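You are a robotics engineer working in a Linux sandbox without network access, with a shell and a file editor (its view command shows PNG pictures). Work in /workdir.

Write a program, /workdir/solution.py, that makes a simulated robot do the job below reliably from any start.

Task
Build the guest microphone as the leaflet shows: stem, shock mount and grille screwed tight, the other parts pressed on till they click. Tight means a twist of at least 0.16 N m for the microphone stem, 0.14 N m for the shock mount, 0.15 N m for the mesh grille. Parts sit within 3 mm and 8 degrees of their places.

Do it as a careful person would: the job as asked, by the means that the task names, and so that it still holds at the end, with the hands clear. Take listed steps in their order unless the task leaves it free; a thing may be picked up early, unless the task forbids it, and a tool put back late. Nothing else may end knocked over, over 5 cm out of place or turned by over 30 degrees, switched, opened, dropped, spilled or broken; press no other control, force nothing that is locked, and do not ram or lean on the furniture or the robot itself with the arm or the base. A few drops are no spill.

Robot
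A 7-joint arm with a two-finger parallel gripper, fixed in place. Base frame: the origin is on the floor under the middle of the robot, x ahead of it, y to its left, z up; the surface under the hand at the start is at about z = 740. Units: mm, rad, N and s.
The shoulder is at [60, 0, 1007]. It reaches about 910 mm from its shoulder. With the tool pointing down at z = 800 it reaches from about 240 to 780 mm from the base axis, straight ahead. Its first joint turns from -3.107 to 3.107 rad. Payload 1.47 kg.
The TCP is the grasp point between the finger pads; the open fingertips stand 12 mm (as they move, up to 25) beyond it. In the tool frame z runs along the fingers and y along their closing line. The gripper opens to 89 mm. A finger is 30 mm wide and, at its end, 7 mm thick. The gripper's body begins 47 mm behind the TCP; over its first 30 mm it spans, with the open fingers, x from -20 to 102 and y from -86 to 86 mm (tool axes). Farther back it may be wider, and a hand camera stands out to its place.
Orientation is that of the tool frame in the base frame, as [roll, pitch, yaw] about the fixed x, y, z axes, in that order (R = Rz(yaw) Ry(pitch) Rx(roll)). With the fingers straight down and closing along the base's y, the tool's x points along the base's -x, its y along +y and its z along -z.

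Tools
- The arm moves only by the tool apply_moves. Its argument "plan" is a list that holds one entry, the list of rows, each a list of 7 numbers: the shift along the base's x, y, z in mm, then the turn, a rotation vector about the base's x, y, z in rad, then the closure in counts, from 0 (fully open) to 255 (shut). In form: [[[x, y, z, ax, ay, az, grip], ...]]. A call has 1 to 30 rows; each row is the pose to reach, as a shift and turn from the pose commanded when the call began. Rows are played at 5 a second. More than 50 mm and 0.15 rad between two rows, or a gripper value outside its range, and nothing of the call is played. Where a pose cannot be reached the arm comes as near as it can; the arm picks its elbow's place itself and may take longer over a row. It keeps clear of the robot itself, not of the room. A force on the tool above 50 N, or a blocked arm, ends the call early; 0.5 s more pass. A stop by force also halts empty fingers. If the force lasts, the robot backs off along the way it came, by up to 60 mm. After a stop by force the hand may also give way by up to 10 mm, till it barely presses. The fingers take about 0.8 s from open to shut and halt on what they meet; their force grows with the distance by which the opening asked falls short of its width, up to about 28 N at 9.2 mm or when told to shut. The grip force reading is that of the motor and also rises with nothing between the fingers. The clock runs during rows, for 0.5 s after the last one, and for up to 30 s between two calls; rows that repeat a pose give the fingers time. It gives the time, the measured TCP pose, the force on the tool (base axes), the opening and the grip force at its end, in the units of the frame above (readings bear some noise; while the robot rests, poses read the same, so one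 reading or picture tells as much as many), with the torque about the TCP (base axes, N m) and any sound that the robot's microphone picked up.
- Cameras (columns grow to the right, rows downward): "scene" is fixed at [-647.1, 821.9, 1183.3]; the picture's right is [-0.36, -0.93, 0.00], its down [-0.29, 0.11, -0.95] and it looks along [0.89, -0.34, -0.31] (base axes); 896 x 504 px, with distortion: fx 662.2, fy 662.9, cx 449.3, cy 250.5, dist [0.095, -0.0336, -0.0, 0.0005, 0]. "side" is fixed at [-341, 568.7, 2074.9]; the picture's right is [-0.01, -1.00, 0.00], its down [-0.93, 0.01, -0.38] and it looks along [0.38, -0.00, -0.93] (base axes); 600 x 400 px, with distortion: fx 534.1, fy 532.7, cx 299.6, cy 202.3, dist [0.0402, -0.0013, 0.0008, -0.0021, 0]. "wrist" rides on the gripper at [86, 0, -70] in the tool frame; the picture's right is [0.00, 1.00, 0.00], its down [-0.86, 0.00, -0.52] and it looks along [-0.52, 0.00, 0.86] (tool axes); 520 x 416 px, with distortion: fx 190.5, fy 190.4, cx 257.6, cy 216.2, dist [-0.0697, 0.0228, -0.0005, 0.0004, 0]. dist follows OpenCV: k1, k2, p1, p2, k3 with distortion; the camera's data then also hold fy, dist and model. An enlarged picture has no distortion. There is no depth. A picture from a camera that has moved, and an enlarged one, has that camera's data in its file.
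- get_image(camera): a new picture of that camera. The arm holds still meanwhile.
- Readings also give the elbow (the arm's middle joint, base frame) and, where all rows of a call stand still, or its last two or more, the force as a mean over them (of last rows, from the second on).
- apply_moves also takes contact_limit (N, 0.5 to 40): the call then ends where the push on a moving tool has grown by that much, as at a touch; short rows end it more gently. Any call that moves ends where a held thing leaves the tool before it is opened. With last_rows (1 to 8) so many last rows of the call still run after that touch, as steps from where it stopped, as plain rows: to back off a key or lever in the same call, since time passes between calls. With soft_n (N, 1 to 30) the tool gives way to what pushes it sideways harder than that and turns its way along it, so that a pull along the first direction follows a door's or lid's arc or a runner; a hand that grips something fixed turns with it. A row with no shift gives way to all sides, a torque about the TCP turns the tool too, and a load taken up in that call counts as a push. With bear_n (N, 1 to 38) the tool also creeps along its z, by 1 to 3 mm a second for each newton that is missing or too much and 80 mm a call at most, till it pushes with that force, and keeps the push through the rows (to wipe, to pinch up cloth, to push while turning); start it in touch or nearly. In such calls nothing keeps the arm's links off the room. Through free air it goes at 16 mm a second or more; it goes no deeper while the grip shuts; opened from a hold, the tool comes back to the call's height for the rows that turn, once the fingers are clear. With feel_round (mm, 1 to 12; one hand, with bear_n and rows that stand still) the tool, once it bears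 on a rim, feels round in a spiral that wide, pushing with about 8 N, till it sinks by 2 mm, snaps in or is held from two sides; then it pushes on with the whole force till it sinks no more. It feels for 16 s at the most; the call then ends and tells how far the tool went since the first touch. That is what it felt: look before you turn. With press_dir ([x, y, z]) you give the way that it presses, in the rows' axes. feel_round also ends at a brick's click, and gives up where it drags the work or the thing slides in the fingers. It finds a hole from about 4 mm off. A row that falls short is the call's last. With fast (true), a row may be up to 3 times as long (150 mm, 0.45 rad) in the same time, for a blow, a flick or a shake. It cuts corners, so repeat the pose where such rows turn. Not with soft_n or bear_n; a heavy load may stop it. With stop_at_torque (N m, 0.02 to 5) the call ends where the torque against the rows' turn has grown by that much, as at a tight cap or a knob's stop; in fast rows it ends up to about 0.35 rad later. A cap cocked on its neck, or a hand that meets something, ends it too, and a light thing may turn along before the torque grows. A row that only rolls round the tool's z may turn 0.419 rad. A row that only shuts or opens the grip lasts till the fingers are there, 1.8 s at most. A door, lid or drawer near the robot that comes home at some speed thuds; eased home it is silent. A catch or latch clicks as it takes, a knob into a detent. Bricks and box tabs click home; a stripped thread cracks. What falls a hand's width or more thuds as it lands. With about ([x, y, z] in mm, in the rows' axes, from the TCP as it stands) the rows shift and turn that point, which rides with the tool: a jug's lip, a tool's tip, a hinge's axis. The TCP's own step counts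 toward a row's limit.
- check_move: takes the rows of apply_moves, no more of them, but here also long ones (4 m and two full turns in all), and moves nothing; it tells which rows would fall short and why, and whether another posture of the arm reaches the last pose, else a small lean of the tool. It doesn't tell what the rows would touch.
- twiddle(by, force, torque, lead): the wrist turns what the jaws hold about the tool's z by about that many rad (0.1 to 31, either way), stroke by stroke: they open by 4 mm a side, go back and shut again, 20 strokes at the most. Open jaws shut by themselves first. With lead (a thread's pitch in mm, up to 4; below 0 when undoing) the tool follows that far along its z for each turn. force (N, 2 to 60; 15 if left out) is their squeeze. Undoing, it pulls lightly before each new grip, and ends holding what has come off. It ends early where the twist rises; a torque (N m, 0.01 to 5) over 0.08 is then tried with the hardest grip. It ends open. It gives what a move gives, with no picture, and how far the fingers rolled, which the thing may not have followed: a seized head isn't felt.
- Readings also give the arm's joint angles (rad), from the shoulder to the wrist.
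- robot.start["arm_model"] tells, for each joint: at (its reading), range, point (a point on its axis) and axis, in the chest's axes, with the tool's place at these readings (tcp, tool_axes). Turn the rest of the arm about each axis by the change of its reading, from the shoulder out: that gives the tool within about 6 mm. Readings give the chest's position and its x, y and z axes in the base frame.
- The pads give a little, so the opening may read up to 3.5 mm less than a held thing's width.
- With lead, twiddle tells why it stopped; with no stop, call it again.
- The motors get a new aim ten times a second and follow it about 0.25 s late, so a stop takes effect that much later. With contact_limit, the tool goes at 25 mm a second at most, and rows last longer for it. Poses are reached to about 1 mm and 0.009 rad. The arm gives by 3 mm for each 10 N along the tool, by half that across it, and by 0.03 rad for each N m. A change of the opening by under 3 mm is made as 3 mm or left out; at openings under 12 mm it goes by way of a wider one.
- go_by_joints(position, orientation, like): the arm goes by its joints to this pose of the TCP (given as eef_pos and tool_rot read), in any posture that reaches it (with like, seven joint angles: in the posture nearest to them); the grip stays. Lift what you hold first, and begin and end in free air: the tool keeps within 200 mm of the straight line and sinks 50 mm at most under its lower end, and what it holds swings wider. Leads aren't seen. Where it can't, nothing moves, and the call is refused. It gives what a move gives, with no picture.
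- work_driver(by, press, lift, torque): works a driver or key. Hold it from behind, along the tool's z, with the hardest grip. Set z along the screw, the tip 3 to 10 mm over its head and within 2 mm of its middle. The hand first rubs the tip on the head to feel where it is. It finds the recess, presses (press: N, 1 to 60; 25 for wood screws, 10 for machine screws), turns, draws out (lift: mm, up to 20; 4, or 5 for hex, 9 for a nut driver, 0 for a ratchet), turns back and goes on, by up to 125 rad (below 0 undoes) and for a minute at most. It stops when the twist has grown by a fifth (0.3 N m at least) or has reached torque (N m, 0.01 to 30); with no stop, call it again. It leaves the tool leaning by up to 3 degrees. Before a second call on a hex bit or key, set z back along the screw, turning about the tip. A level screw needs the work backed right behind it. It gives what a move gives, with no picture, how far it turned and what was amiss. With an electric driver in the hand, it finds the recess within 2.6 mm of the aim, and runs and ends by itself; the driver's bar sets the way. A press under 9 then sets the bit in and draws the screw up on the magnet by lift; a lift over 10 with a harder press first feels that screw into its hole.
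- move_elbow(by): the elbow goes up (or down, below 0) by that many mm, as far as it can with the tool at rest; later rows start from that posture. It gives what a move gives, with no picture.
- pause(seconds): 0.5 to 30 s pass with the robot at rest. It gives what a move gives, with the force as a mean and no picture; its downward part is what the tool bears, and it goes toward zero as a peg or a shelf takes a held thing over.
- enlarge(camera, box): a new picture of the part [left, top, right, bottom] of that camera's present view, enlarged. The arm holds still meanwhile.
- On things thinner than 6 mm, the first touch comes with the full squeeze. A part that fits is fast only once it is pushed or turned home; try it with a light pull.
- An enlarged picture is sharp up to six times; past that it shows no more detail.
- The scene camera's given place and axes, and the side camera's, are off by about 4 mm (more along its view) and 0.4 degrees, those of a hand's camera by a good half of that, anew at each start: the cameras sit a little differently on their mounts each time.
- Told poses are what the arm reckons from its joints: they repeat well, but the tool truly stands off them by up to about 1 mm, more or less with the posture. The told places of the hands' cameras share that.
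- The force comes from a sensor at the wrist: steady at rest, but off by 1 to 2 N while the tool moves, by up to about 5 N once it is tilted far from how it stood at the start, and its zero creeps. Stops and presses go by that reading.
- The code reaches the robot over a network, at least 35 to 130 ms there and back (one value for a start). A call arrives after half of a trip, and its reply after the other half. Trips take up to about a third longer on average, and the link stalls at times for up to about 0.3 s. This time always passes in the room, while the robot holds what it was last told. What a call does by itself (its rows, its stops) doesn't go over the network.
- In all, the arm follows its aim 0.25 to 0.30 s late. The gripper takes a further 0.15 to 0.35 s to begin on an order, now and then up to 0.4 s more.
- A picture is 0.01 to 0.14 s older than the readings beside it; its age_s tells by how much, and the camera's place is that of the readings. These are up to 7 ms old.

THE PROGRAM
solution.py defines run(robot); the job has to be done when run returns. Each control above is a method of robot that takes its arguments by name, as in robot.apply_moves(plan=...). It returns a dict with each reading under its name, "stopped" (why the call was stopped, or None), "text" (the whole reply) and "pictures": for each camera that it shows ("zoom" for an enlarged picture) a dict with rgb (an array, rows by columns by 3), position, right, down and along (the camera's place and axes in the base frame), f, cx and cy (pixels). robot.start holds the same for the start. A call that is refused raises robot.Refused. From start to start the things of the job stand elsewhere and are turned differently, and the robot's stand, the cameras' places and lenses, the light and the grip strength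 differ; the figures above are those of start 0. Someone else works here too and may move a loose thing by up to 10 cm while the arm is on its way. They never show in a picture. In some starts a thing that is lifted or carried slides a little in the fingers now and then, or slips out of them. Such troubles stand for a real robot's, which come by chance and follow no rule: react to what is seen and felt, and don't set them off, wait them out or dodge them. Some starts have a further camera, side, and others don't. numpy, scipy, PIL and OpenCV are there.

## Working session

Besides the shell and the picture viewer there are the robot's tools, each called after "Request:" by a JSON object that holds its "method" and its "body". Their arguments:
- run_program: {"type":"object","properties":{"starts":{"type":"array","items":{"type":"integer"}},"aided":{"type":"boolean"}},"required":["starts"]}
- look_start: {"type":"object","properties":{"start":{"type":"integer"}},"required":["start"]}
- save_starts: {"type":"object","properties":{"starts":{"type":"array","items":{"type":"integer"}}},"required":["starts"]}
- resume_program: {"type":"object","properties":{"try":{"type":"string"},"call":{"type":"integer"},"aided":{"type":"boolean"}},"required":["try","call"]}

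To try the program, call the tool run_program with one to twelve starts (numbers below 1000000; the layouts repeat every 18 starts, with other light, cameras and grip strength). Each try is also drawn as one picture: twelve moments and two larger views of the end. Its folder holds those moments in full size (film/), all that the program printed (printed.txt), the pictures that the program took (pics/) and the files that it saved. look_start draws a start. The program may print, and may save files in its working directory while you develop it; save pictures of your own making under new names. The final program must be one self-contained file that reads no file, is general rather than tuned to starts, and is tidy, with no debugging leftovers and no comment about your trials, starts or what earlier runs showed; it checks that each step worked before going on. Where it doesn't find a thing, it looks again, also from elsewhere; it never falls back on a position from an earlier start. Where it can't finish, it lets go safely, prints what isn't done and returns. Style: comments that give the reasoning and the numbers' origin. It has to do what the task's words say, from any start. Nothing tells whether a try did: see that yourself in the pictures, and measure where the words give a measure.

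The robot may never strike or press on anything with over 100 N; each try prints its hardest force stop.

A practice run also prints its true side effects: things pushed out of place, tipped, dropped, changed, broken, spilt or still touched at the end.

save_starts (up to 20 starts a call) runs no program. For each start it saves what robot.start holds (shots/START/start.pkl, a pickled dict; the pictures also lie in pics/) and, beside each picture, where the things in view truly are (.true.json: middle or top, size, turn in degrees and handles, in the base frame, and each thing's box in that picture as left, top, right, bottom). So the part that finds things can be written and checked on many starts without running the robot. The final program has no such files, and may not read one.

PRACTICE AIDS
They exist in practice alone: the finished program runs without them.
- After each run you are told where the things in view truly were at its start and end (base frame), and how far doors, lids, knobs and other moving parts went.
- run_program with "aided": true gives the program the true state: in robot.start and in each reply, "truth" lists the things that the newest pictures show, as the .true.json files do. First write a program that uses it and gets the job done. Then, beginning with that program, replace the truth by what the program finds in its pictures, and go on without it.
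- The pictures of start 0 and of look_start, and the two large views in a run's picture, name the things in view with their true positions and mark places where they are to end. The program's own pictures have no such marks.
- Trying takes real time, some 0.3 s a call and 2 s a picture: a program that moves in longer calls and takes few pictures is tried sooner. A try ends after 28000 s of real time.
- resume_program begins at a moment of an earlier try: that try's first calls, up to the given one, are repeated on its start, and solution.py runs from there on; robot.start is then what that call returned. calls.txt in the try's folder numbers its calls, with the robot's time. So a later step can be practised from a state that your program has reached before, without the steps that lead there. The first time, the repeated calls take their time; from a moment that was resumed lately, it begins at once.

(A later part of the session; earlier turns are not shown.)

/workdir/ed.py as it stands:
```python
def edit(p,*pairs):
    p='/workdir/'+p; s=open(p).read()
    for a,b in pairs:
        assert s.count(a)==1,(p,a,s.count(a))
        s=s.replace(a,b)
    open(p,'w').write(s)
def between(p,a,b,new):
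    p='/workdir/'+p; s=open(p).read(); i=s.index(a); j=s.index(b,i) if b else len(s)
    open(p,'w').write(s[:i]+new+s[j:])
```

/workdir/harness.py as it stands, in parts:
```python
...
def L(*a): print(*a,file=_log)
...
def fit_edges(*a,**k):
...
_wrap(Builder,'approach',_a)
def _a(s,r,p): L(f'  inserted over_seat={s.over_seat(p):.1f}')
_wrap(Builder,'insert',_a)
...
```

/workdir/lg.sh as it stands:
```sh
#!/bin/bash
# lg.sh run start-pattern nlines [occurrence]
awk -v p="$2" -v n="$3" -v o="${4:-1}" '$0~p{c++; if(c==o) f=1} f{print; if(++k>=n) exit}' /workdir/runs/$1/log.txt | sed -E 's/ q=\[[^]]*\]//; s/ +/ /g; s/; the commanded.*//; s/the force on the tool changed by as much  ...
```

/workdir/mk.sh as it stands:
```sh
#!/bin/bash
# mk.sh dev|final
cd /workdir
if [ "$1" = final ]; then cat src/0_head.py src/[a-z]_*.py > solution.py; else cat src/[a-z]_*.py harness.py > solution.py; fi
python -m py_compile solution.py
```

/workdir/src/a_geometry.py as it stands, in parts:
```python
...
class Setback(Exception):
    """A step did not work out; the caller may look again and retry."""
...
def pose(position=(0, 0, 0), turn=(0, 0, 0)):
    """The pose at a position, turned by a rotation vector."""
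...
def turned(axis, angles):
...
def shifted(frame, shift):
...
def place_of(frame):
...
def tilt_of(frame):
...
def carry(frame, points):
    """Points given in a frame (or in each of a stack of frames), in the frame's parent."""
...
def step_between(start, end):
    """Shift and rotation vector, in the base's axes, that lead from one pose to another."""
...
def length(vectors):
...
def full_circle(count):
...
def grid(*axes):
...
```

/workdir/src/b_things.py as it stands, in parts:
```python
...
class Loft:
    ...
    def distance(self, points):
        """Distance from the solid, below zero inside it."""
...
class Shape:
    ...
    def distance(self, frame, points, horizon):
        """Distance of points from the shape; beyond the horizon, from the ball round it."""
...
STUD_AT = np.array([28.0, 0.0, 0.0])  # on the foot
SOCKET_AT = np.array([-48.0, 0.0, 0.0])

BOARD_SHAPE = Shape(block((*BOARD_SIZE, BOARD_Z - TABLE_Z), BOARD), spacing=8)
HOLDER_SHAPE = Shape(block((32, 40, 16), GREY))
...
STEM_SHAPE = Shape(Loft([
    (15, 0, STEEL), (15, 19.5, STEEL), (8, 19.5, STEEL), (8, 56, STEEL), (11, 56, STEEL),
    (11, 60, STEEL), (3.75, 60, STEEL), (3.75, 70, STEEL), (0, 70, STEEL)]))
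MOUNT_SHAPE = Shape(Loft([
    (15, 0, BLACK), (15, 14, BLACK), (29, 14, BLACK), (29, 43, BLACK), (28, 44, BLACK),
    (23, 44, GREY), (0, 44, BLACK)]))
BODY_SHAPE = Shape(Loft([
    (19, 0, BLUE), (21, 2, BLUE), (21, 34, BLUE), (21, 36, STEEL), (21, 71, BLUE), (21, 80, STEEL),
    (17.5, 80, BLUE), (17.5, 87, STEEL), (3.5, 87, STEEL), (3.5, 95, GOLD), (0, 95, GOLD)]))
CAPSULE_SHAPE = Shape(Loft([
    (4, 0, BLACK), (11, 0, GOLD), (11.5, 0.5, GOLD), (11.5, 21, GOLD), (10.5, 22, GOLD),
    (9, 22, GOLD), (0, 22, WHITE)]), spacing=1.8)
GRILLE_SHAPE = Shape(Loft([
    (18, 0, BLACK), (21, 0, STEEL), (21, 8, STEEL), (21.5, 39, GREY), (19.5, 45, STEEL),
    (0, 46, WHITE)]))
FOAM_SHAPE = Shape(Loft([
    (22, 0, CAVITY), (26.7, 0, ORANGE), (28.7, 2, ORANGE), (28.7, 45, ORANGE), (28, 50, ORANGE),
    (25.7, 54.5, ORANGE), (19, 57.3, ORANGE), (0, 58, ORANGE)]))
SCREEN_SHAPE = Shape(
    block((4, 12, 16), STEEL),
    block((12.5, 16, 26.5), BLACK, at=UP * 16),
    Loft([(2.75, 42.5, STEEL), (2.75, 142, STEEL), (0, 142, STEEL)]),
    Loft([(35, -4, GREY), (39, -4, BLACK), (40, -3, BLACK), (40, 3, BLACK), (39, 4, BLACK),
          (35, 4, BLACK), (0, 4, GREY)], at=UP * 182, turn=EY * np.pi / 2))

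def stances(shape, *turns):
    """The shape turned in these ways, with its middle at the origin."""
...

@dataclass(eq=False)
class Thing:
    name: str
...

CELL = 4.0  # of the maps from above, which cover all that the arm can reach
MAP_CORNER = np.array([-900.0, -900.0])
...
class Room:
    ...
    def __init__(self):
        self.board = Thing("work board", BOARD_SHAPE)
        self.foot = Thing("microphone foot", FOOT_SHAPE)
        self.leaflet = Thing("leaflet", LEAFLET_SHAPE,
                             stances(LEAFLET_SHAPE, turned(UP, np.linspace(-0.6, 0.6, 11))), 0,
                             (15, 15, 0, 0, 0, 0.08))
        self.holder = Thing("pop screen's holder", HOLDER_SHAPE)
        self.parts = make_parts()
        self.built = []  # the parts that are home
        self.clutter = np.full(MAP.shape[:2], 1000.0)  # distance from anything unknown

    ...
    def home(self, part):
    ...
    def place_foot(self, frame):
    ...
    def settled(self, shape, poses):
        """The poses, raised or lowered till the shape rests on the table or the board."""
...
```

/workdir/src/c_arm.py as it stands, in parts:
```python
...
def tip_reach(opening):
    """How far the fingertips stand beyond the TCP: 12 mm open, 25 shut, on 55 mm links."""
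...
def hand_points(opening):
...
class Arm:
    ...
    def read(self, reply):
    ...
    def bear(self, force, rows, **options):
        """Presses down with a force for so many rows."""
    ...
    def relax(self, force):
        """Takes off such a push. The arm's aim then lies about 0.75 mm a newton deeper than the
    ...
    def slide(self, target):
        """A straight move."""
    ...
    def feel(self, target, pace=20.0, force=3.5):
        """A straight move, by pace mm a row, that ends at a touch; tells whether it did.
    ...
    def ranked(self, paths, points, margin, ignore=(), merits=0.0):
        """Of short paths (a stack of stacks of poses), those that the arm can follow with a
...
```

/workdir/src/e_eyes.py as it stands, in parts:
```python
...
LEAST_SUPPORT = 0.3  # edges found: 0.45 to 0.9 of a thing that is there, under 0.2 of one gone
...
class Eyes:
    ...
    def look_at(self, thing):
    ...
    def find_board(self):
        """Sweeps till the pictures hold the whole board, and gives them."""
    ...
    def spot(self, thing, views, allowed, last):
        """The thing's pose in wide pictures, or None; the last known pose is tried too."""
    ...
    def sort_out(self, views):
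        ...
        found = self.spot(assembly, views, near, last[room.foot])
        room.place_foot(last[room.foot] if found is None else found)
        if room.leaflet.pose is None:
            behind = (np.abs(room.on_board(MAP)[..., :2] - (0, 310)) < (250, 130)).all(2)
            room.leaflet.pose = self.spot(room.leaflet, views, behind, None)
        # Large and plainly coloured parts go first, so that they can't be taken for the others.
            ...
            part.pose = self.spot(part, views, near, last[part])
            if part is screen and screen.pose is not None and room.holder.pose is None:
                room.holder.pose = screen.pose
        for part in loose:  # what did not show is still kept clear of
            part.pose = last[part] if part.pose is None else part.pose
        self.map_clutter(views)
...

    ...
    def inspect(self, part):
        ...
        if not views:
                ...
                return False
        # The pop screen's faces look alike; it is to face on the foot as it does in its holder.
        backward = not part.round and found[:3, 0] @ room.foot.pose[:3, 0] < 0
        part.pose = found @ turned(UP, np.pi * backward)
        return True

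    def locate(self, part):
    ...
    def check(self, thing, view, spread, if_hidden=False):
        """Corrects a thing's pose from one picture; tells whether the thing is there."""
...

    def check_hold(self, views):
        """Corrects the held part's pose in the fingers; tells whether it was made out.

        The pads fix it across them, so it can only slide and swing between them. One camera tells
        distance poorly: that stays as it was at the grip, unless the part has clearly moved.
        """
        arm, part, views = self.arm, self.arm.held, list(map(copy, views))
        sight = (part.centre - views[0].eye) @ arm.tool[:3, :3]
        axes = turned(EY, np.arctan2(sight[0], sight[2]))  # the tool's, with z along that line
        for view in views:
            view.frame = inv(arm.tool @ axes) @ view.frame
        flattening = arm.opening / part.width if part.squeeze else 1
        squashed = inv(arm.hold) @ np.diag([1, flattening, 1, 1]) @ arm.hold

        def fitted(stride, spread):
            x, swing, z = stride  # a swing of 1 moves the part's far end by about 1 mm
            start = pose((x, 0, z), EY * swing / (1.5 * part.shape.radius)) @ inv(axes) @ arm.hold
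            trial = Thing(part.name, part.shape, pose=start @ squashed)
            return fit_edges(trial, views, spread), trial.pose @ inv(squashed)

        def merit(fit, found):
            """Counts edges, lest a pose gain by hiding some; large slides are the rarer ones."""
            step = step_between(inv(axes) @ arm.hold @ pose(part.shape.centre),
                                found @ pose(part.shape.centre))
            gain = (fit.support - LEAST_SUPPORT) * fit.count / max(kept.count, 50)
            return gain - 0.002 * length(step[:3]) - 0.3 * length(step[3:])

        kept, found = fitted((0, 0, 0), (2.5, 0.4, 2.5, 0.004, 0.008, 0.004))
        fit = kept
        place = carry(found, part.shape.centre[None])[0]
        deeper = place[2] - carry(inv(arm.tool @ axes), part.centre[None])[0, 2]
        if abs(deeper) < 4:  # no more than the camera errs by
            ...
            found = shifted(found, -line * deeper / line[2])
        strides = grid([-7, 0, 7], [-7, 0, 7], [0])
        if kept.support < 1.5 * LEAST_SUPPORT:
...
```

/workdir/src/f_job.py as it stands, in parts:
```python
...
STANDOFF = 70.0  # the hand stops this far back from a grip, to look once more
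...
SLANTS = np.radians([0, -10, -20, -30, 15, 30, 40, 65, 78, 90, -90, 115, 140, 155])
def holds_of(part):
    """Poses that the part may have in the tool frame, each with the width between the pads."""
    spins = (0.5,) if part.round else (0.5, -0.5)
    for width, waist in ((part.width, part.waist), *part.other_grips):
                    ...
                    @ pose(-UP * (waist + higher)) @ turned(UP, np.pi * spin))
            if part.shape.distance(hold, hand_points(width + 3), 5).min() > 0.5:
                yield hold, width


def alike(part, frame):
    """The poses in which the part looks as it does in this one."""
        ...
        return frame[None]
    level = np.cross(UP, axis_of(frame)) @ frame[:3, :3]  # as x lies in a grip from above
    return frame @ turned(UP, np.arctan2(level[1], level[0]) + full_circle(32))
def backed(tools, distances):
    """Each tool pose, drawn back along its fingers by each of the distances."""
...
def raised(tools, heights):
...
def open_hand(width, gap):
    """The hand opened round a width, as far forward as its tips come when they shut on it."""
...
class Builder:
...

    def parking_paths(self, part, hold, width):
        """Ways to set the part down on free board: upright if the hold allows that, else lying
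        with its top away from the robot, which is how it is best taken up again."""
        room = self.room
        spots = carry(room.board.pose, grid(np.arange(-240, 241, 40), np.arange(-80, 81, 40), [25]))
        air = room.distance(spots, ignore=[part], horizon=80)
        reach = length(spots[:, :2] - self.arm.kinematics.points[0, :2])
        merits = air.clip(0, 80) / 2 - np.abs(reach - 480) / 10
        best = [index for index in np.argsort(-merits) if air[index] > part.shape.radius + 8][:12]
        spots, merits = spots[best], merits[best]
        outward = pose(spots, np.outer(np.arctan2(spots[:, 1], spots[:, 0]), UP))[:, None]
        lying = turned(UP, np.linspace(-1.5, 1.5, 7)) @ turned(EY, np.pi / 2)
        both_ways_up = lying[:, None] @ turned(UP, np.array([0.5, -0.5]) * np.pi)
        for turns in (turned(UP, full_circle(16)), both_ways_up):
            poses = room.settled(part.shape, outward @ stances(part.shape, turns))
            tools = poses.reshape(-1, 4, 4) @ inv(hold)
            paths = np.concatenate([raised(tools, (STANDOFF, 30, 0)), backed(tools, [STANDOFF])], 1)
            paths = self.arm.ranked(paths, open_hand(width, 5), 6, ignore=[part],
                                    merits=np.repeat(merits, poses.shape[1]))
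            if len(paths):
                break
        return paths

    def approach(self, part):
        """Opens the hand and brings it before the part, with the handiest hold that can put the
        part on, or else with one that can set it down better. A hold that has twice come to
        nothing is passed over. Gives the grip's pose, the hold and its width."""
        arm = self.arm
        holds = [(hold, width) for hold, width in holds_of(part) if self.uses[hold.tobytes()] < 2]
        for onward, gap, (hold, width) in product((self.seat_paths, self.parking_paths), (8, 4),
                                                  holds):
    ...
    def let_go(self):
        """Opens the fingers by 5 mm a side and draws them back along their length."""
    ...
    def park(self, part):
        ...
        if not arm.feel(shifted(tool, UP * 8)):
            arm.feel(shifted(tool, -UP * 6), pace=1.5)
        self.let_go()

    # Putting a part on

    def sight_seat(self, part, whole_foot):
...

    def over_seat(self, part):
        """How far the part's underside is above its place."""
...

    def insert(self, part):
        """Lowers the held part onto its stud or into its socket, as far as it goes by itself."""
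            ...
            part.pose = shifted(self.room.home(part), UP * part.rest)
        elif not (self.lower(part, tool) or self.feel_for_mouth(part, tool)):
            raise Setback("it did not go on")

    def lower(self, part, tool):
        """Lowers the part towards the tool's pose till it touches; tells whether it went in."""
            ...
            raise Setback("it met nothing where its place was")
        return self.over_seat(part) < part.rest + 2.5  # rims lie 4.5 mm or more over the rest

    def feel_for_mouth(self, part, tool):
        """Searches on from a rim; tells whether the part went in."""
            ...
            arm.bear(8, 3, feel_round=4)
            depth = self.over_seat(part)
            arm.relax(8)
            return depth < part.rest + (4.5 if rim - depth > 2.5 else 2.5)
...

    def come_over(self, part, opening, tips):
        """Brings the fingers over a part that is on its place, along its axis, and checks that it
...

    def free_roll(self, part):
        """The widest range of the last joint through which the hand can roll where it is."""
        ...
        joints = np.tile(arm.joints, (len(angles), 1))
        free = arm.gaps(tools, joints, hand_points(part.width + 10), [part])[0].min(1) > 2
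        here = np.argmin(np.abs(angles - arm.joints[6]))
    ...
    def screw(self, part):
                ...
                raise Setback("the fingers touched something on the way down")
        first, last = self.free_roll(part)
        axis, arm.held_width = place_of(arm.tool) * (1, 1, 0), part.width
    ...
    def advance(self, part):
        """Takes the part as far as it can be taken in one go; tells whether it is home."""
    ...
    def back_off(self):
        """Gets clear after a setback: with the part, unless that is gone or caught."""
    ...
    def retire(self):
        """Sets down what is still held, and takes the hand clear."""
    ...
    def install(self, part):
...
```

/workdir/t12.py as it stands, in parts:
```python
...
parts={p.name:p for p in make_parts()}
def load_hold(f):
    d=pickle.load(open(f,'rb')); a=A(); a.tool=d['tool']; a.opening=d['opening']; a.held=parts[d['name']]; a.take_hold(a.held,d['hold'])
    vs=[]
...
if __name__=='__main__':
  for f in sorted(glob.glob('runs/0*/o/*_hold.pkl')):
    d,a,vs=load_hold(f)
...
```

```bash
cd /workdir; cat > e1.py <<'E'
from ed import *
# ---- things
between('src/b_things.py','@dataclass(eq=False)\nclass Part(Thing):','CELL = 4.0','''# A way to take a part: the width between the pads, the height on its axis at which they take it,
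# the turns about that axis (in half turns; at 0 they close along its y), and how far the
# fingertips may reach past that point.
Grip = namedtuple("Grip", "width waist spins reaches", defaults=((0,), (12, 8.5, 5)))


@dataclass(eq=False)
class Part(Thing):
    seat: np.ndarray = None  # where the middle of its underside belongs, on the foot
    entry: float = 0.0  # how far over that it first meets what it goes on
    rest: float = 0.0  # how far over it the part comes to rest, till it is screwed or pressed
    grips: tuple = ()  # the first is the usual one, the others are for when it lies awkwardly
    round: bool = True
    twist: float = 0.0  # that makes it tight (N m); none for a part that clicks
    lead: float = 0.0  # of its thread
    crown: float = 0.0  # the height of the face on which fingertips can press it
    pin: float = 0.0  # the room that they leave between them there
    squeeze: float = 0.0  # the opening that holds it; shut for all but the soft foam


def round_part(name, shape, blob, seat, **facts):
    """A part that may stand, lean over an edge of the board, stand on its head or lie."""
    quarters, sixteenths = turned(UP, full_circle(4)), turned(UP, full_circle(16))
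    turns = (np.eye(4), quarters @ turned(EY, 0.25), turned(EY, np.pi),
             sixteenths @ turned(EY, np.pi / 2))
    return Part(name, shape, stances(shape, *turns), blob, seat=STUD_AT + UP * seat, **facts)


def make_parts():
    """The parts in the leaflet's order. Pads reach 12 mm past the waist, which leaves the
    fingertips 4 mm or more short of what the part goes on."""
    return [
        round_part("microphone stem", STEM_SHAPE, 18, seat=18, entry=11, rest=4.5,
                   grips=(Grip(30, 16), Grip(16, 38)), twist=0.16, lead=1.25),
        round_part("shock mount", MOUNT_SHAPE, 29, seat=78, entry=10, rest=4.5,
                   grips=(Grip(58, 24),), twist=0.14, lead=1.25),
        round_part("microphone body", BODY_SHAPE, 28, seat=96, entry=26, rest=2,
                   grips=(Grip(42, 58), Grip(42, 40), Grip(42, 20)), crown=87, pin=16),
        round_part("microphone capsule", CAPSULE_SHAPE, 12, seat=183, entry=8, rest=3,
                   grips=(Grip(23, 16),), crown=22),
        round_part("mesh grille", GRILLE_SHAPE, 21, seat=176, entry=29, rest=3.5,
                   grips=(Grip(43, 26),), twist=0.15, lead=1.0),
        round_part("foam cover", FOAM_SHAPE, 29, seat=178.5, entry=43.5, rest=2,
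                   grips=(Grip(58, 42),), crown=58, squeeze=50),
        # It is taken by the faces of its disc or, if it has fallen flat, by the sides of its plug.
        Part("pop screen", SCREEN_SHAPE, stances(SCREEN_SHAPE, turned(UP, full_circle(24)[:12])),
             18, (4, 4, 0.5, 0.01, 0.01, 0.15), seat=SOCKET_AT + UP * 18.5, entry=15.5, rest=3,
             grips=(Grip(8, 206, (0.5, -0.5)), Grip(16, 31, (0, 1), (4, 1, -2))), round=False,
             crown=222),
    ]


''')
edit('src/b_things.py',('''        self.parts = make_parts()
''','''        flat = turned(UP, full_circle(36)) @ turned(EY, np.pi / 2) @ pose(-DISC_AT)
        self.fallen_screen = Thing("pop screen", SCREEN_SHAPE, flat, 40, (4, 4, 2, 0.03, 0.03, 0.05))
        self.parts = make_parts()
'''),('''SOCKET_AT = np.array([-48.0, 0.0, 0.0])
''','''SOCKET_AT = np.array([-48.0, 0.0, 0.0])
DISC_AT = np.array([0.0, 0.0, 182.0])  # on the pop screen
'''),('at=UP * 182, turn','at=DISC_AT, turn'))
# ---- eyes
edit('src/e_eyes.py',('''            if part is screen and screen.pose is not None and room.holder.pose is None:
                room.holder.pose = screen.pose
''','''            if part is screen and room.holder.pose is None:
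                room.holder.pose = screen.pose
            elif part is screen and screen.pose is None:
                screen.pose = self.spot(room.fallen_screen, views, near, None)
'''),('''        # The pop screen's faces look alike; it is to face on the foot as it does in its holder.
        backward = not part.round and found[:3, 0] @ room.foot.pose[:3, 0] < 0
        part.pose = found @ turned(UP, np.pi * backward)
        return True
''','''        # The pop screen's faces look alike. Standing, it is to face on the foot as it does now;
        # lying, its upper face is to end away from the microphone, where the hand has room.
        backward = not part.round and found[:3, 0] @ (room.foot.pose[:3, 0] - UP) < 0
        part.pose = found @ turned(UP, np.pi * backward)
        if not part.round and length(place_of(found) - place_of(room.holder.pose)) < 10:
            room.holder.pose = part.pose
        return True
'''))
between('src/e_eyes.py','    def check_hold(self, views):','        def merit(fit, found):','''    def check_hold(self, views):
        """Corrects the held part's pose in the fingers; tells whether it was made out.

        The pads fix it across them, so it can only slide and swing between them.
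        """
        arm, part, views = self.arm, self.arm.held, list(map(copy, views))
        sight = (part.centre - views[0].eye) @ arm.tool[:3, :3]
        axes = turned(EY, np.arctan2(sight[0], sight[2]))  # the tool's, with z along that line
        for view in views:
            view.frame = inv(arm.tool @ axes) @ view.frame
        flattening = arm.opening / arm.held_width if part.squeeze else 1
        squashed = inv(arm.hold) @ np.diag([1, flattening, 1, 1]) @ arm.hold
        middle, down = pose(part.shape.centre), -UP @ (arm.tool @ axes)[:3, :3]
        before = inv(axes) @ arm.hold @ middle

        def fitted(stride, spread):
            x, swing, z = stride  # a swing of 1 moves the part's far end by about 1 mm
            start = pose((x, 0, z), EY * swing / (1.5 * part.shape.radius)) @ inv(axes) @ arm.hold
            trial = Thing(part.name, part.shape, pose=start @ squashed)
            fit, found = fit_edges(trial, views, spread), trial.pose @ inv(squashed)
            # One camera tells distance only to 4 mm, and hardly at all for the pop screen, which
            # it sees on edge. But a part either stays put, or its weight draws it straight down.
            step = step_between(before, found @ middle)
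            drop = step[0] / down[0] if 3 < step[0] / (down[0] + 1e-9) < 14 else 0
            error = step[2] - drop * down[2]
            if abs(error) < (4 if part.round else 12) and length(step[3:]) < 0.04:
                line = place_of(found @ middle) - views[0].eye
                found = shifted(found, -line * error / line[2])
            return fit, found

''')
between('src/e_eyes.py','        def merit(fit, found):','        strides = grid([-7, 0, 7]','''        def merit(fit, found):
            """Counts edges, lest a pose gain by hiding some; large slides are the rarer ones."""
            step = step_between(before, found @ middle)
            gain = (fit.support - LEAST_SUPPORT) * fit.count / max(kept.count, 50)
            return gain - 0.002 * length(step[:3]) - 0.3 * length(step[3:])

        kept, found = fitted((0, 0, 0), (2.5, 0.4, 2.5, 0.004, 0.008, 0.004))
        fit = kept
''')
# ---- job
between('src/f_job.py','    spins = (0.5,) if part.round','            if part.shape.distance(hold','''    for width, waist, spins, reaches in part.grips:
        for slant, reach, higher, spin in product(SLANTS, reaches, (0, 4), spins):
            hold = (pose(UP * (tip_reach(width) - reach)) @ turned(EY, np.pi - slant)
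                    @ pose(-UP * (waist + higher)) @ turned(UP, np.pi * spin))
''')
edit('src/f_job.py',('# as x lies in a grip from above','# as y lies in a grip from above'))
between('src/f_job.py','    def parking_paths(self','    def approach(self','''    def parking_paths(self, part, hold, width):
        """Ways to set the part down on free board: upright if the hold allows that, else lying
        with its top away from the robot, which is how it is best taken up again."""
        room = self.room

        def paths_to(poses, merits):
            tools = poses.reshape(-1, 4, 4) @ inv(hold)
            paths = np.concatenate([raised(tools, (STANDOFF, 30, 0)), backed(tools, [STANDOFF])], 1)
            return self.arm.ranked(paths, open_hand(width, 5), 6, ignore=[part], merits=merits)

        def paths_to_spots(turns):
            poses = room.settled(part.shape, outward[:, None] @ stances(part.shape, turns))
            return paths_to(poses, np.repeat(merits[best], poses.shape[1]))

        spots = carry(room.board.pose, grid(np.arange(-240, 241, 40), np.arange(-80, 81, 40), [25]))
        air = room.distance(spots, ignore=[part], horizon=80)
        reach = length(spots[:, :2] - self.arm.kinematics.points[0, :2])
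        merits = air.clip(0, 80) / 2 - np.abs(reach - 480) / 10
        best = [index for index in np.argsort(-merits) if air[index] > part.shape.radius + 8][:12]
        outward = pose(spots[best], np.outer(np.arctan2(spots[best, 1], spots[best, 0]), UP))
        if part.round:
            upright = paths_to_spots(turned(UP, full_circle(16)))
        else:  # the pop screen stands only in its holder
            upright = paths_to(room.holder.pose, 0)
        lying = turned(UP, np.linspace(-1.5, 1.5, 7)) @ turned(EY, np.pi / 2)
        return upright if len(upright) else paths_to_spots(lying[:, None] @ turned(UP, [0, np.pi]))

''')
edit('src/f_job.py',('''            arm.feel(shifted(tool, -UP * 6), pace=1.5)
        self.let_go()
''','''            arm.feel(shifted(tool, -UP * 6), pace=1.5)
        if not part.round and tilt_of(place) < 0.5 and self.above(tool) > part.entry / 2:
            self.hop(part, tool)  # it has missed the holder's slot
        self.let_go()
'''))
between('src/f_job.py','    def over_seat(self','    def insert(self','''    def above(self, tool):
        """How far the hand is over this pose."""
        return self.arm.tool[2, 3] - tool[2, 3]

''')
edit('src/f_job.py',('''        elif not (self.lower(part, tool) or self.feel_for_mouth(part, tool)):
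''','''        elif not (self.lower(part, tool) or (self.rub if part.round else self.hop)(part, tool)):
'''))
between('src/f_job.py','        return self.over_seat(part) < part.rest + 2.5','    def come_over(self','''        return self.above(tool) < part.rest + 2.5  # rims lie 4.5 mm or more over the rest

    def rub(self, part, tool):
        """Searches on from a rim; tells whether the part went in. Mostly it hangs on the mouth's
        chamfer, where a yielding push is enough and a spiral would only drag the foot about."""
        arm, rim = self.arm, self.above(tool)
        for force, manner in ((4, {"soft_n": 1}), (8, {"feel_round": 4})):
            arm.bear(force, 7, **manner)
            height = self.above(tool)
            arm.relax(force)
            if height < part.rest + (4.5 if rim - height > 2.5 else 2.5):
                return True
        return False

    def hop(self, part, tool):
        """Rubbing would swing the pop screen in the fingers, so it hops from spot to spot of a
        spiral. They lie 1 mm apart, for a slot with 0.5 mm to spare on each side."""
        rim = self.above(tool)
        for count in range(1, 16):
            aim = shifted(tool, turned(UP, 2.4 * count)[:3, 0] * 0.55 * np.sqrt(count))
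            self.arm.slide(shifted(aim, UP * (rim + 2)))
            if self.lower(part, aim) or rim - self.above(tool) > part.entry / 2:
                return True
        return False

    def is_on(self, part):
        """Whether the part is on its place, fast or not. Its height is seen to about 3 mm. The
        foam may hang askew on the grille; a touch from above then lets it drop."""
        off = place_of(part.pose) - place_of(self.room.home(part))
        aside, highest, tilt = (6, part.entry, 0.3) if part.squeeze else (4, part.rest + 3.5, 0.14)
        return length(off[:2]) < aside and -5 < off[2] < highest and tilt_of(part.pose) < tilt

    def confirm(self, part):
        view = self.eyes.look_at(part)
        if not (self.eyes.check(part, view, (0.7, 0.7, 1.5, 0.01, 0.01, 0.01)) and self.is_on(part)):
            self.eyes.in_doubt |= not part.squeeze  # the work on it may have shifted the foot
            raise Setback("it is not to be seen on its place")

''')
edit('src/f_job.py',('''            depth = self.over_seat(part)
            if not arm.feel(shifted(tool, UP * 6)):''','''            depth = part.pose[2, 3] - self.room.home(part)[2, 3]
            if not arm.feel(shifted(tool, UP * 6)):'''),
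('''    def free_roll(self, part):''','''    def free_roll(self, part, width):'''),
('hand_points(part.width + 10), [part])','hand_points(width + 10), [part])'),
('''        arm = self.arm
        tips = part.waist - 12
''','''        arm, width, tips = self.arm, part.grips[0].width, part.grips[0].waist - 12
'''),('self.free_roll(part)','self.free_roll(part, width)'))
s=open('src/f_job.py').read().replace('part.width','width'); open('src/f_job.py','w').write(s)
edit('harness.py',("L(f'  inserted over_seat={s.over_seat(p):.1f}')","L(f'  inserted over_seat={p.pose[2,3]-s.room.home(p)[2,3]:.1f}')"))
edit('t12.py',("a.held=parts[d['name']];","a.held=parts[d['name']]; a.held_width=a.held.grips[0].width;"))
E
python e1.py && grep -n "\.width\|\.waist" src/*.py; git status 2>/dev/null | head -1; ./mk.sh dev; cat > spinfix.py <<'E'
E
sed -i "s#for f in sorted(glob.glob('runs/0\*/o/\*_hold.pkl')):#for f in sorted(glob.glob('runs/0[23]*/o/*_hold.pkl')):#" t12.py; timeout 550 python t12.py screen > t12.out; wc -l t12.out; awk '{print}' t12.out | grep "_51\|_37" | cut -c1-150
```

```text
src/f_job.py:306:        arm, width, tips = self.arm, part.grips[0].width, part.grips[0].waist - 12
43 t12.out
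028_37 0575  screen 1 0.56 0.59 [ 1.1 -0.   3.2 -0. ] [ 0.   1.  -3.6] [ 1.2  1.3 -0.5] 0/0
028_37 0579  screen 1 0.63 0.65 [-0.6  0.1  0.2 -0.3] [ 2.3  1.2 -3.2] [ 2.3  1.3 -3.2] 0/0
030_51 0510  screen 1 0.60 0.60 [ 0.2  0.3 10.1  0. ] [-0.6 -0.1 -9.5] [-0.5  0.2  0.7] 0/1
030_51 0514  screen 1 0.65 0.65 [-0.1  0.1 -0.1  0. ] [ 3.   0.2 -7. ] [ 2.9  0.4 -7.1] 0/1
030_51 0547  screen 1 0.55 0.54 [-1.7  1.  -0.8  0. ] [ 4.6 -0.3 -7.1] [ 2.9  0.1 -7.9] 0/0
030_51 0551  screen 1 0.62 0.67 [-0.   0.7  0.2 -0.2] [ 2.1  0.4 -7.6] [ 2.5  0.8 -7.4] 0/0
030_51 0584  screen 1 0.39 0.67 [-3.9 -0.5 -0.7 -1.3] [ 5.5  0.3 -7.4] [ 4.2 -0.1 -8. ] 1/1
```

```bash
cd /workdir; python - <<'E'
from ed import *
edit('src/e_eyes.py',('''            drop = step[0] / down[0] if 3 < step[0] / (down[0] + 1e-9) < 14 else 0
            error = step[2] - drop * down[2]
''','''            drop = step[0] / down[0] if abs(step[0]) > 1.5 else 0
            error = step[2] - (drop * down[2] if 0 < drop < 14 else 0)
'''))
E
(for p in stem mount body; do python t12.py $p; done > o0.txt &  for p in capsule grille foam; do python t12.py $p; done > o1.txt; wait); cat o0.txt o1.txt | python -c "
import sys,re,numpy as np,collections
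E=collections.defaultdict(list)
for l in sys.stdin:
    a=[np.array(x.split(),float) for x in re.findall(r'\[([^]]*)\]',l)]
    n=l[11:20].strip()
    if np.linalg.norm(a[2])>4 or np.linalg.norm(a[0][:3])>2.5:
        if l[:3]>='028': print(l.strip()[:130])
    elif l[:3]>='028': E[n].append(a[2])
for n in E: print(n,len(E[n]),np.mean(E[n],0).round(1),np.std(E[n],0).round(1))
"
```

```text
028_42 0210 ne stem 1 0.57 0.67 [-2.4  0.1 -1.4 -3. ] [ 2.3 -0.6 -1.3] [ 0.6 -0.5 -0.9] 3/3
029_52 0133 k mount 1 0.44 0.82 [-0.2 -0.1  8.2 -0.7] [-0.5  0.2 -8.1] [-0.4  0.1  0.1] 1/1
030_41 0161 k mount 1 0.78 0.80 [ 0.4  0.5  0.7 -0.5] [ 2.7  0.7 -2.6] [ 3.3  1.3 -1.9] 1/1
030_41 0165 k mount 1 0.82 0.82 [-0.1  0.4  0.  -0.3] [ 3.3  0.2 -2.4] [ 3.3  0.6 -2.4] 0/0
028_37 0220 ne body 1 0.25 0.72 [5.8 0.  6.7 0.2] [-3.9 -1.3 -6.6] [ 1.8 -1.3 -0. ] 0/1
028_37 0227 ne body 1 0.73 0.73 [-0.3  0.2 -0.3  0.2] [ 3.6 -0.9  9.8] [ 3.2 -0.7  9.4] 1/11
028_37 0231 ne body 1 0.71 0.71 [0.3 0.1 0.3 0.2] [ 2.8 -1.7  9.3] [ 3.  -1.5  9.5] 0/12
028_37 0242 ne body 1 0.67 0.73 [-3.  -0.  -6.8 -3.9] [ 2.1 -0.2  9.1] [ 1.1 -0.2  4.8] 4/6
030_53 0213 ne body 1 0.38 0.70 [ 3.7 -0.6  4.1  0.1] [-3.4  0.1 -5.6] [ 0.3 -0.4 -1.6] 0/1
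029_50 0313  grille 1 0.44 0.64 [-0.1  0.3 12.1 -0.3] [  0.9   0.4 -11.7] [0.9 0.7 0.4] 0/0
028_37 0467 m cover 1 0.49 0.50 [-1.1  0.  -1.  -0. ] [-2.7  0.3  5.3] [-3.8  0.4  4.3] 11/13
028_37 0489 m cover 1 0.60 0.66 [ 1.5 -0.2  2.2 -0. ] [-5.  -0.3  0.7] [-3.4 -0.6  2.9] 14/8
028_44 0361 m cover 1 0.03 0.41 [ 9.9 -0.1  9.5 -0.3] [  1.2  -0.8 -38.5] [ 11.3  -0.9 -29. ] 2/0
028_44 0366 m cover 0 0.10 0.29 [0. 0. 0. 0.] [ 223.6  116.4 -280.6] [ 223.6  116.4 -280.6] 0/0
028_44 0368 m cover 0 0.13 0.30 [0. 0. 0. 0.] [ 223.6  116.4 -280.6] [ 223.6  116.4 -280.6] 0/0
028_48 0377 m cover 1 0.35 0.61 [-0.5 -0.3  8.8 -0.9] [ 1.6 -0.3 -5.8] [ 1.6 -0.6  3.1] 1/0
ne stem 46 [ 0.8 -0.1  0.5] [0.9 0.6 0.9]
k mount 33 [ 0.4 -0.  -0.2] [0.8 0.6 0.7]
ne body 35 [ 0.  -0.3 -0.1] [0.8 0.5 0.6]
capsule 36 [-0.2  0.2  0.1] [1.  0.4 0.4]
grille 35 [ 0.3 -0.1  0.5] [1.1 0.5 0.4]
m cover 38 [ 1.1 -0.2  1.4] [0.7 0.6 0.5]
```

```bash
cd /workdir; grep -m1 -n "correction" runs/030_start51/log.txt; cat > x3.py <<'E'

def _run(robot):
    b=Builder(robot); room,eyes=b.room,b.eyes
    room.board.pose=pose((244,428,740),UP*np.radians(-45))
    room.built=room.parts[:6]; room.place_foot(pose((278,452.8,746),UP*np.radians(-49.5)))
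    room.holder.pose=pose((110,632.5,746),UP*np.radians(-45))
    eyes.find_board()
    eyes.correction=pose((-0.21,-0.42,-1.83),(-7.65e-3,4.68e-3,-1.39e-3))
    try: b.install(room.parts[6])
    except Setback as s: print('Stopped',s)
    b.retire()
E
./mk.sh dev; cat x3.py >> solution.py
```

```text
44:  correction [-0.21 -0.42 -1.83 -7.65  4.68 -1.39]
```

Request:
{"method": "resume_program", "body": {"try": "030_start51", "call": 590, "aided": true}}

```text
start 51: the program ran to its end; ended at 855 s after 0 calls; force stops 0; side effects: none; picture: runs/036_start51/film.png
truly, at the start (base frame, mm): microphone stem middle [218.0, 381.0, 759.0], turned -97.0 degrees; shock mount middle [61.0, 447.0, 768.0], turned -86.0 degrees; microphone body middle [374.0, 328.0, 767.0], turned 42.0 degrees; microphone capsule middle [424.0, 426.0, 757.0], turned 152.0 degrees; mesh grille middle [320.0, 171.0, 769.0], turned 143.0 degrees; foam cover middle [469.0, 380.0, 775.0], turned -129.0 degrees; pop screen middle [110.0, 633.0, 857.0], turned -45.0 degrees; green work board middle [244.0, 428.0, 751.0], turned -45.0 degrees; microphone foot middle [272.0, 456.0, 763.0], turned -45.0 degrees
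truly, at the end (base frame, mm): microphone stem middle [296.0, 433.0, 799.0], turned -155.0 degrees; shock mount middle [296.0, 433.0, 846.0], turned -127.0 degrees; microphone body middle [296.0, 433.0, 890.0], turned -26.0 degrees; microphone capsule middle [296.0, 433.0, 940.0], turned 155.0 degrees; foam cover middle [296.0, 433.0, 954.0], turned -112.0 degrees; pop screen middle [442.0, 285.0, 857.0], turned -80.0 degrees; guest microphone leaflet middle [535.0, 573.0, 873.0], turned -52.0 degrees; microphone foot middle [278.0, 454.0, 763.0], turned -49.0 degrees; green work board middle [244.0, 428.0, 751.0], turned -45.0 degrees; purple t-shirt middle [724.0, 283.0, 784.0], its own corners (two of the hem, then the upper outer ends) [[652.0, 344.0, 743.0], [744.0, 289.0, 742.0], [576.0, 249.0, 752.0], [718.0, 374.0, 741.0]], the middle of its top edge [780.0, 183.0, 745.0], 12% lying open
CRASH le "solution.py", line 1452, in __init__
    self.eyes = Eyes(robot, self.arm, self.room)
                ~~~~^^^^^^^^^^^^^^^^^^^^^^^^^^^^
  File "solution.py", line 1087, in __init__
    self.lens = robot.start["pictures"]["wrist"]
                ~~~~~~~~~~~~~~~~~~~~~~~^^^^^^^^^
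KeyError: 'wrist'
```

```bash
cd /workdir; cat > x3.py <<'E'

def _run(robot):
    robot.apply_moves(plan=[[[0,0,-35,0,0,0,200],[0,0,-70,0,0,0,200],[0,0,-70,0,0,0,200],[3,0,-70,0,0,0,200],[6,0,-70,0,0,0,200],[9,0,-70,0,0,0,200],[9,0,-30,0,0,0,200],[9,0,0,0,0,0,200],[9,0,40,0,0,0,200]]])
    robot.pause(seconds=3)
    r=robot.get_image(camera='wrist'); robot.start={**robot.start,**r}
    print([ (t['centre'],t['tilt'],t['yaw']) for t in r['truth'] if t['name']=='pop screen'])
    b=Builder(robot); room,eyes=b.room,b.eyes
    room.board.pose=pose((244,428,740),UP*np.radians(-45))
    room.built=room.parts[:6]; room.place_foot(pose((278,452.8,746),UP*np.radians(-49.5)))
    room.holder.pose=pose((110,632.5,746),UP*np.radians(-45))
    eyes.find_board()
    eyes.correction=pose((-0.21,-0.42,-1.83),(-7.65e-3,4.68e-3,-1.39e-3))
    try:
        for _ in range(3):
            try:
                if b.advance(room.parts[6]): print('done'); break
            except Setback as s: print(s); b.back_off()
    except Setback as s: print('Stopped',s)
    b.retire()
E
./mk.sh dev; cat x3.py >> solution.py
```

```text
(no output)
```

Request:
{"method": "resume_program", "body": {"try": "030_start51", "call": 590, "aided": true}}

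```text
start 51: the program ran to its end; ended at 864 s after 5 calls; force stops 0; side effects: none; picture: runs/037_start51/film.png
truly, at the start (base frame, mm): microphone stem middle [218.0, 381.0, 759.0], turned -97.0 degrees; shock mount middle [61.0, 447.0, 768.0], turned -86.0 degrees; microphone body middle [374.0, 328.0, 767.0], turned 42.0 degrees; microphone capsule middle [424.0, 426.0, 757.0], turned 152.0 degrees; mesh grille middle [320.0, 171.0, 769.0], turned 143.0 degrees; foam cover middle [469.0, 380.0, 775.0], turned -129.0 degrees; pop screen middle [110.0, 633.0, 857.0], turned -45.0 degrees; green work board middle [244.0, 428.0, 751.0], turned -45.0 degrees; microphone foot middle [272.0, 456.0, 763.0], turned -45.0 degrees
truly, at the end (base frame, mm): microphone stem middle [296.0, 433.0, 799.0], turned -155.0 degrees; shock mount middle [296.0, 433.0, 846.0], turned -127.0 degrees; microphone body middle [296.0, 433.0, 890.0], turned -26.0 degrees; foam cover middle [296.0, 433.0, 954.0], turned -112.0 degrees; pop screen middle [442.0, 285.0, 857.0], turned -80.0 degrees; green work board middle [244.0, 428.0, 751.0], turned -45.0 degrees; microphone foot middle [278.0, 454.0, 763.0], turned -49.0 degrees
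[([442.0, 285.0, 857.0], 0, -80.0)]
CRASH   if arm.go_to_first(paths) is None:
       ~~~~~~~~~~~~~~~^^^^^^^
  File "solution.py", line 762, in go_to_first
    self.glide(*legs)
    ~~~~~~~~~~^^^^^^^
  File "solution.py", line 644, in glide
    raise Setback("the arm fell short of its aim")
<run_path>.Setback: the arm fell short of its aim
```

```bash
cd /workdir; cat runs/037_start51/log.txt | cut -c1-260 | head -12
```

```text
  #1 t=857.3 n=9 [  9   0  40   0   0   0 200]  -> [447.1, 283.7, 1078.7] w=17.6 F=[-0.1, 0.6, -0.4] Mz=-0.01 q=[ 0.47 -0.03  0.16  1.76  0.    1.37  0.46]  
  #5 t=864.0 n=12 [-356.43  221.38   20.8     0.07   -0.16    0.61    0.  ]  -> [89.9, 505.7, 1099.6] w=88.8 F=[0.1, 0.1, 0.1] Mz=-0.02 q=[ 0.91 -0.03  0.66  1.73 -0.13  1.29  0.81]  
Traceback (most recent call last):
  File "solution.py", line 1946, in run
    try: _run(_Proxy(robot))
         ~~~~^^^^^^^^^^^^^^^
  File "solution.py", line 1959, in _run
    eyes.find_board()
    ~~~~~~~~~~~~~~~^^
  File "solution.py", line 1152, in find_board
    views = self.sweep()
  File "solution.py", line 1140, in sweep
```

```bash
cd /workdir; python - <<'E'
s=open('x3.py').read()
i=s.index('    robot.apply_moves'); j=s.index('    print([ (t')
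s=s[:i]+'''    robot.apply_moves(plan=[[[0,-20,0,0,0,0,255],[0,-20,-35,0,0,0,255],[0,-20,-70,0,0,0,255],[0,-20,-70,0,0,0,255],[0,-10,-70,0,0,0,255],[0,0,-70,0,0,0,255],[0,10,-70,0,0,0,255],[0,10,-30,0,0,0,255],[0,0,0,0,0,0,255]]])
    p=robot.pause(seconds=3)
    r=robot.get_image(camera='wrist'); robot.start={**robot.start,**p,**r}
'''+s[j:]
open('x3.py','w').write(s)
E
./mk.sh dev; cat x3.py >> solution.py
```

```text
(no output)
```

Request:
{"method": "resume_program", "body": {"try": "030_start51", "call": 590, "aided": true}}

```text
start 51: the program ran to its end; ended at 1273 s after 246 calls; force stops 0; side effects: none; picture: runs/038_start51/film.png
truly, at the start (base frame, mm): microphone stem middle [218.0, 381.0, 759.0], turned -97.0 degrees; shock mount middle [61.0, 447.0, 768.0], turned -86.0 degrees; microphone body middle [374.0, 328.0, 767.0], turned 42.0 degrees; microphone capsule middle [424.0, 426.0, 757.0], turned 152.0 degrees; mesh grille middle [320.0, 171.0, 769.0], turned 143.0 degrees; foam cover middle [469.0, 380.0, 775.0], turned -129.0 degrees; pop screen middle [110.0, 633.0, 857.0], turned -45.0 degrees; green work board middle [244.0, 428.0, 751.0], turned -45.0 degrees; microphone foot middle [272.0, 456.0, 763.0], turned -45.0 degrees
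truly, at the end (base frame, mm): microphone stem middle [296.0, 433.0, 799.0], turned -155.0 degrees; shock mount middle [296.0, 433.0, 846.0], turned -127.0 degrees; microphone body middle [296.0, 433.0, 890.0], turned -26.0 degrees; foam cover middle [296.0, 433.0, 954.0], turned -112.0 degrees; pop screen middle [434.0, 404.0, 751.0], turned 36.0 degrees; guest microphone leaflet middle [535.0, 573.0, 873.0], turned -52.0 degrees; microphone foot middle [278.0, 454.0, 763.0], turned -49.0 degrees; green work board middle [244.0, 428.0, 751.0], turned -45.0 degrees; purple t-shirt middle [724.0, 283.0, 784.0], its own corners (two of the hem, then the upper outer ends) [[652.0, 344.0, 743.0], [744.0, 289.0, 742.0], [576.0, 249.0, 752.0], [718.0, 374.0, 741.0]], the middle of its top edge [780.0, 183.0, 745.0], 12% lying open
[([434.0, 404.0, 751.0], 92, 36.0)]
the hand can't get at it
the hand can't get at it
it is nowhere in sight
```

```bash
cd /workdir; W=190 ./lg.sh 038_start51 "^advance" 90 | grep -v "^ = \|by.: 80" | sed -E 's/ t=[0-9.]+//; s/ Mz=[^ ]+//' | head -70
```

```text
advance pop screen cpu=1
survey cpu=1
 #21 n=10 [-239.43 243.78 -0.5 -0.07 -0.07 0.49 0 ] -> [82.0, 509.5, 1059.4] w=88.8 F=[-0.1, 0.2, -0.1] 
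 #25 n=6 [120.57 -120.93 0.6 0 0 0 0 ] -> [203.3, 387.5, 1060.2] w=88.8 F=[0.0, 0.3, 0.0] 
 #29 n=7 [-0.73 1.07 -0.2 0.35 -0.36 0 0 ] -> [202.4, 389.3, 1060.2] w=88.8 F=[0.3, 0.5, 0.1] 
 #33 n=7 [120.38 -120.93 -0.2 -0.36 0.36 0 0 ] -> [322.6, 268.8, 1059.8] w=88.8 F=[-0.1, 0.2, -0.1] 
 spot 0.90 0.90 foot c=[278 452.8 763 ] tilt=0.0 err=[0 -1.2 0 ] true tilt=0 yaw=-49.5/-49.0
 spot 0.94 0.90 leaflet c=[518.3 558.9 872.8] tilt=0.0
 spot 0.50 0.94 pop screen None
 spot 0.96 0.50 pop screen c=[479.9 500 741.2] tilt=87.3 err=[45.9 96 -9.8] true tilt=92 yaw=-106.3/36.0
 correction [-0.21 -0.42 -1.83 -7.65 4.68 -1.39]
inspect pop screen cpu=29
 #37 n=7 [148.3 44.82 -150.86 0.24 -0.11 -0.23 0 ] -> [471.5, 312.2, 908.6] w=88.8 F=[0.1, 0.4, 0.2] 
 #40 n=20 [-36.43 236.64 56.16 -0.62 -0.66 1.89 0 ] -> [434.7, 549.8, 965.0] w=88.8 F=[0.0, 0.3, -0.2] 
 #43 n=5 [59.58 -124.54 12.31 0 0 0 0 ] -> [494.6, 424.9, 977.8] w=88.8 F=[-0.3, 0.4, -0.1] 
 inspect False 0.35 pop screen c=[479.9 500 751 ] tilt=87.3 err=[45.9 96 0 ] true tilt=92 yaw=-106.3/36.0
survey cpu=31
 #46 n=24 [-340.75 96.76 70.45 0.42 0.67 -2.18 0 ] -> [153.7, 522.5, 1048.4] w=88.8 F=[0.6, 0.1, 0.0] 
 #47 n=6 [-71.33 -13.72 11.6 0.04 0.07 -0.54 0 ] -> [81.8, 508.8, 1059.8] w=88.8 F=[0.0, 0.1, -0.2] 
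 #51 n=6 [120.77 -120.23 0.2 0 0 -0.01 0 ] -> [203.0, 387.8, 1059.9] w=88.8 F=[0.0, 0.3, -0.1] 
 #55 n=7 [-0.43 0.77 0.1 0.36 -0.36 0 0 ] -> [202.4, 389.2, 1059.9] w=88.8 F=[0.0, 0.1, 0.0] 
 #59 n=7 [120.38 -120.83 0.1 -0.35 0.35 0 0 ] -> [323.5, 268.5, 1059.4] w=88.8 F=[0.1, 0.2, -0.3] 
 spot 0.78 0.78 foot c=[278 452.8 763 ] tilt=0.0 err=[0 -1.2 0 ] true tilt=0 yaw=-49.5/-49.0
 spot 0.32 0.78 pop screen None
 spot 0.84 0.32 pop screen c=[480.4 478.3 750.5] tilt=90.1 err=[46.4 74.3 -0.5] true tilt=92 yaw=-81.7/36.0
 correction [-0.21 -0.42 -1.83 -7.65 4.68 -1.39]
inspect pop screen cpu=63
 #63 n=7 [137.69 94.18 -118.22 -0.12 0.16 -0.29 0 ] -> [461.2, 361.9, 941.1] w=88.8 F=[-0.4, -0.1, -0.2] 
 #66 n=11 [-91.38 158.07 -0.31 0 0 1.05 0 ] -> [369.3, 520.8, 941.3] w=88.8 F=[-0.1, -0.2, -0.2] 
 #69 n=22 [69.49 -153.08 -0.51 0 0 1.57 0 ] -> [439.4, 367.5, 940.9] w=88.8 F=[-0.2, 0.3, -0.2] 
 inspect False 0.32 pop screen c=[480.4 478.3 750.5] tilt=90.1 err=[46.4 74.3 -0.5] true tilt=92 yaw=-81.7/36.0
inspect pop screen cpu=65
 #72 n=12 [-257.88 121.33 118.34 0 0 0.53 0 ] -> [181.5, 488.0, 1059.8] w=88.8 F=[-0.2, -0.2, -0.2] 
 #75 n=11 [175.1 42.46 9.4 0 0 -1.05 0 ] -> [355.9, 531.1, 1068.6] w=88.8 F=[-0.2, 0.0, 0.0] 
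 #78 n=21 [-113.37 -69.52 28.22 0.34 0.22 -2.26 0 ] -> [242.2, 461.7, 1096.7] w=88.8 F=[-0.1, 0.0, 0.1] 
 #79 n=9 [-43.77 -44.33 -22.41 0.28 0.25 -0.79 0 ] -> [198.7, 417.7, 1074.7] w=88.8 F=[-0.1, 0.2, 0.3] 
 on_seat False [0.13 0.11 0.08 0.09 0.09 0.12 0.18 0.17 0.12 0.1 0.09 0.11]
 inspect False 0.00 pop screen c=[246.8 489.3 878.5] tilt=0.0 err=[-187.2 85.3 127.5] true tilt=92 yaw=-49.5/36.0
survey cpu=69
 #82 n=21 [-83.23 72.33 -7.45 -0.49 -0.65 2.14 0 ] -> [115.3, 489.6, 1067.3] w=88.8 F=[-0.3, -0.1, 0.1] 
 #83 n=8 [-32.93 19.18 -7.3 -0.17 -0.13 0.73 0 ] -> [81.9, 509.2, 1060.2] w=88.8 F=[0.1, 0.3, -0.1] 
 #87 n=6 [120.67 -120.63 -0.2 0 0 -0.01 0 ] -> [203.5, 388.2, 1059.6] w=88.8 F=[-0.4, 0.3, 0.0] 
 #91 n=7 [-0.93 0.37 0.4 0.36 -0.36 0 0 ] -> [202.3, 388.5, 1059.9] w=88.8 F=[0.5, 0.0, 0.0] 
 #95 n=7 [120.48 -120.13 0.1 -0.35 0.36 0 0 ] -> [322.3, 268.8, 1060.2] w=88.8 F=[-0.3, 0.2, -0.3] 
 spot 0.92 0.92 foot c=[278 452.8 763 ] tilt=0.0 err=[0 -1.2 0 ] true tilt=0 yaw=-49.5/-49.0
 spot 0.42 0.92 pop screen None
 spot 0.94 0.42 pop screen c=[346.8 450.9 750.6] tilt=92.9 err=[-87.2 46.9 -0.4] true tilt=92 yaw=-163.1/36.0
 correction [-0.21 -0.42 -1.83 -7.65 4.68 -1.39]
inspect pop screen cpu=88
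 #100 n=12 [23.9 247.24 -128.69 -0.11 0.17 -0.41 0 ] -> [346.8, 515.5, 931.1] w=88.8 F=[-0.2, 0.6, 0.3] 
 #103 n=14 [90.51 -139.04 10.17 0 0 -0.53 0 ] -> [436.9, 376.7, 941.5] w=88.8 F=[-0.1, 0.0, -0.2] 
 #106 n=6 [-91.53 -117 -38.62 0.36 -0.28 0 0 ] -> [345.8, 260.2, 903.3] w=88.8 F=[0.2, 0.1, -0.1] 
 inspect True 0.76 pop screen c=[347.5 451.4 752.2] tilt=93.4 err=[-86.5 47.4 1.2] true tilt=92 yaw=-131.9/36.0
pick pop screen cpu=90
approach pop screen cpu=90
SETBACK in approach: the hand can't get at it
SETBACK in pick: the hand can't get at it
SETBACK in advance: the hand can't get at it
back_off cpu=92
```

```bash
cd /workdir; ls runs/038_start51/pics | head -30 | tr '\n' ' '; ls runs/038_start51/pics | wc -l; cat runs/038_start51/pics/$(ls runs/038_start51/pics | grep json | sed -n 4p) | head -c 600; echo; python mont.py v1.jpg 3 0.8 runs/038_start51/o/002[2367]_survey.jpg runs/038_start51/o/003[45]_survey.jpg && echo ok
```

```text
643_wrist.json 643_wrist.png 646_zoom.json 646_zoom.png 647_zoom.json 647_zoom.png 650_zoom.json 650_zoom.png 651_zoom.json 651_zoom.png 654_zoom.json 654_zoom.png 655_zoom.json 655_zoom.png 658_zoom.json 658_zoom.png 659_zoom.json 659_zoom.png 662_zoom.json 662_zoom.png 663_zoom.json 663_zoom.png 666_zoom.json 666_zoom.png 667_zoom.json 667_zoom.png 670_zoom.json 670_zoom.png 671_zoom.json 671_zoom.png 196
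{"position": [252.3, 435.4, 1145.8], "right": [0.7089, -0.7054, -0.0003], "down": [-0.6639, -0.6673, 0.3375], "along": [-0.2383, -0.2391, -0.9413], "f": 307.0, "cx": 436.4, "cy": 367.3, "age_s": 0.132}
ok
```

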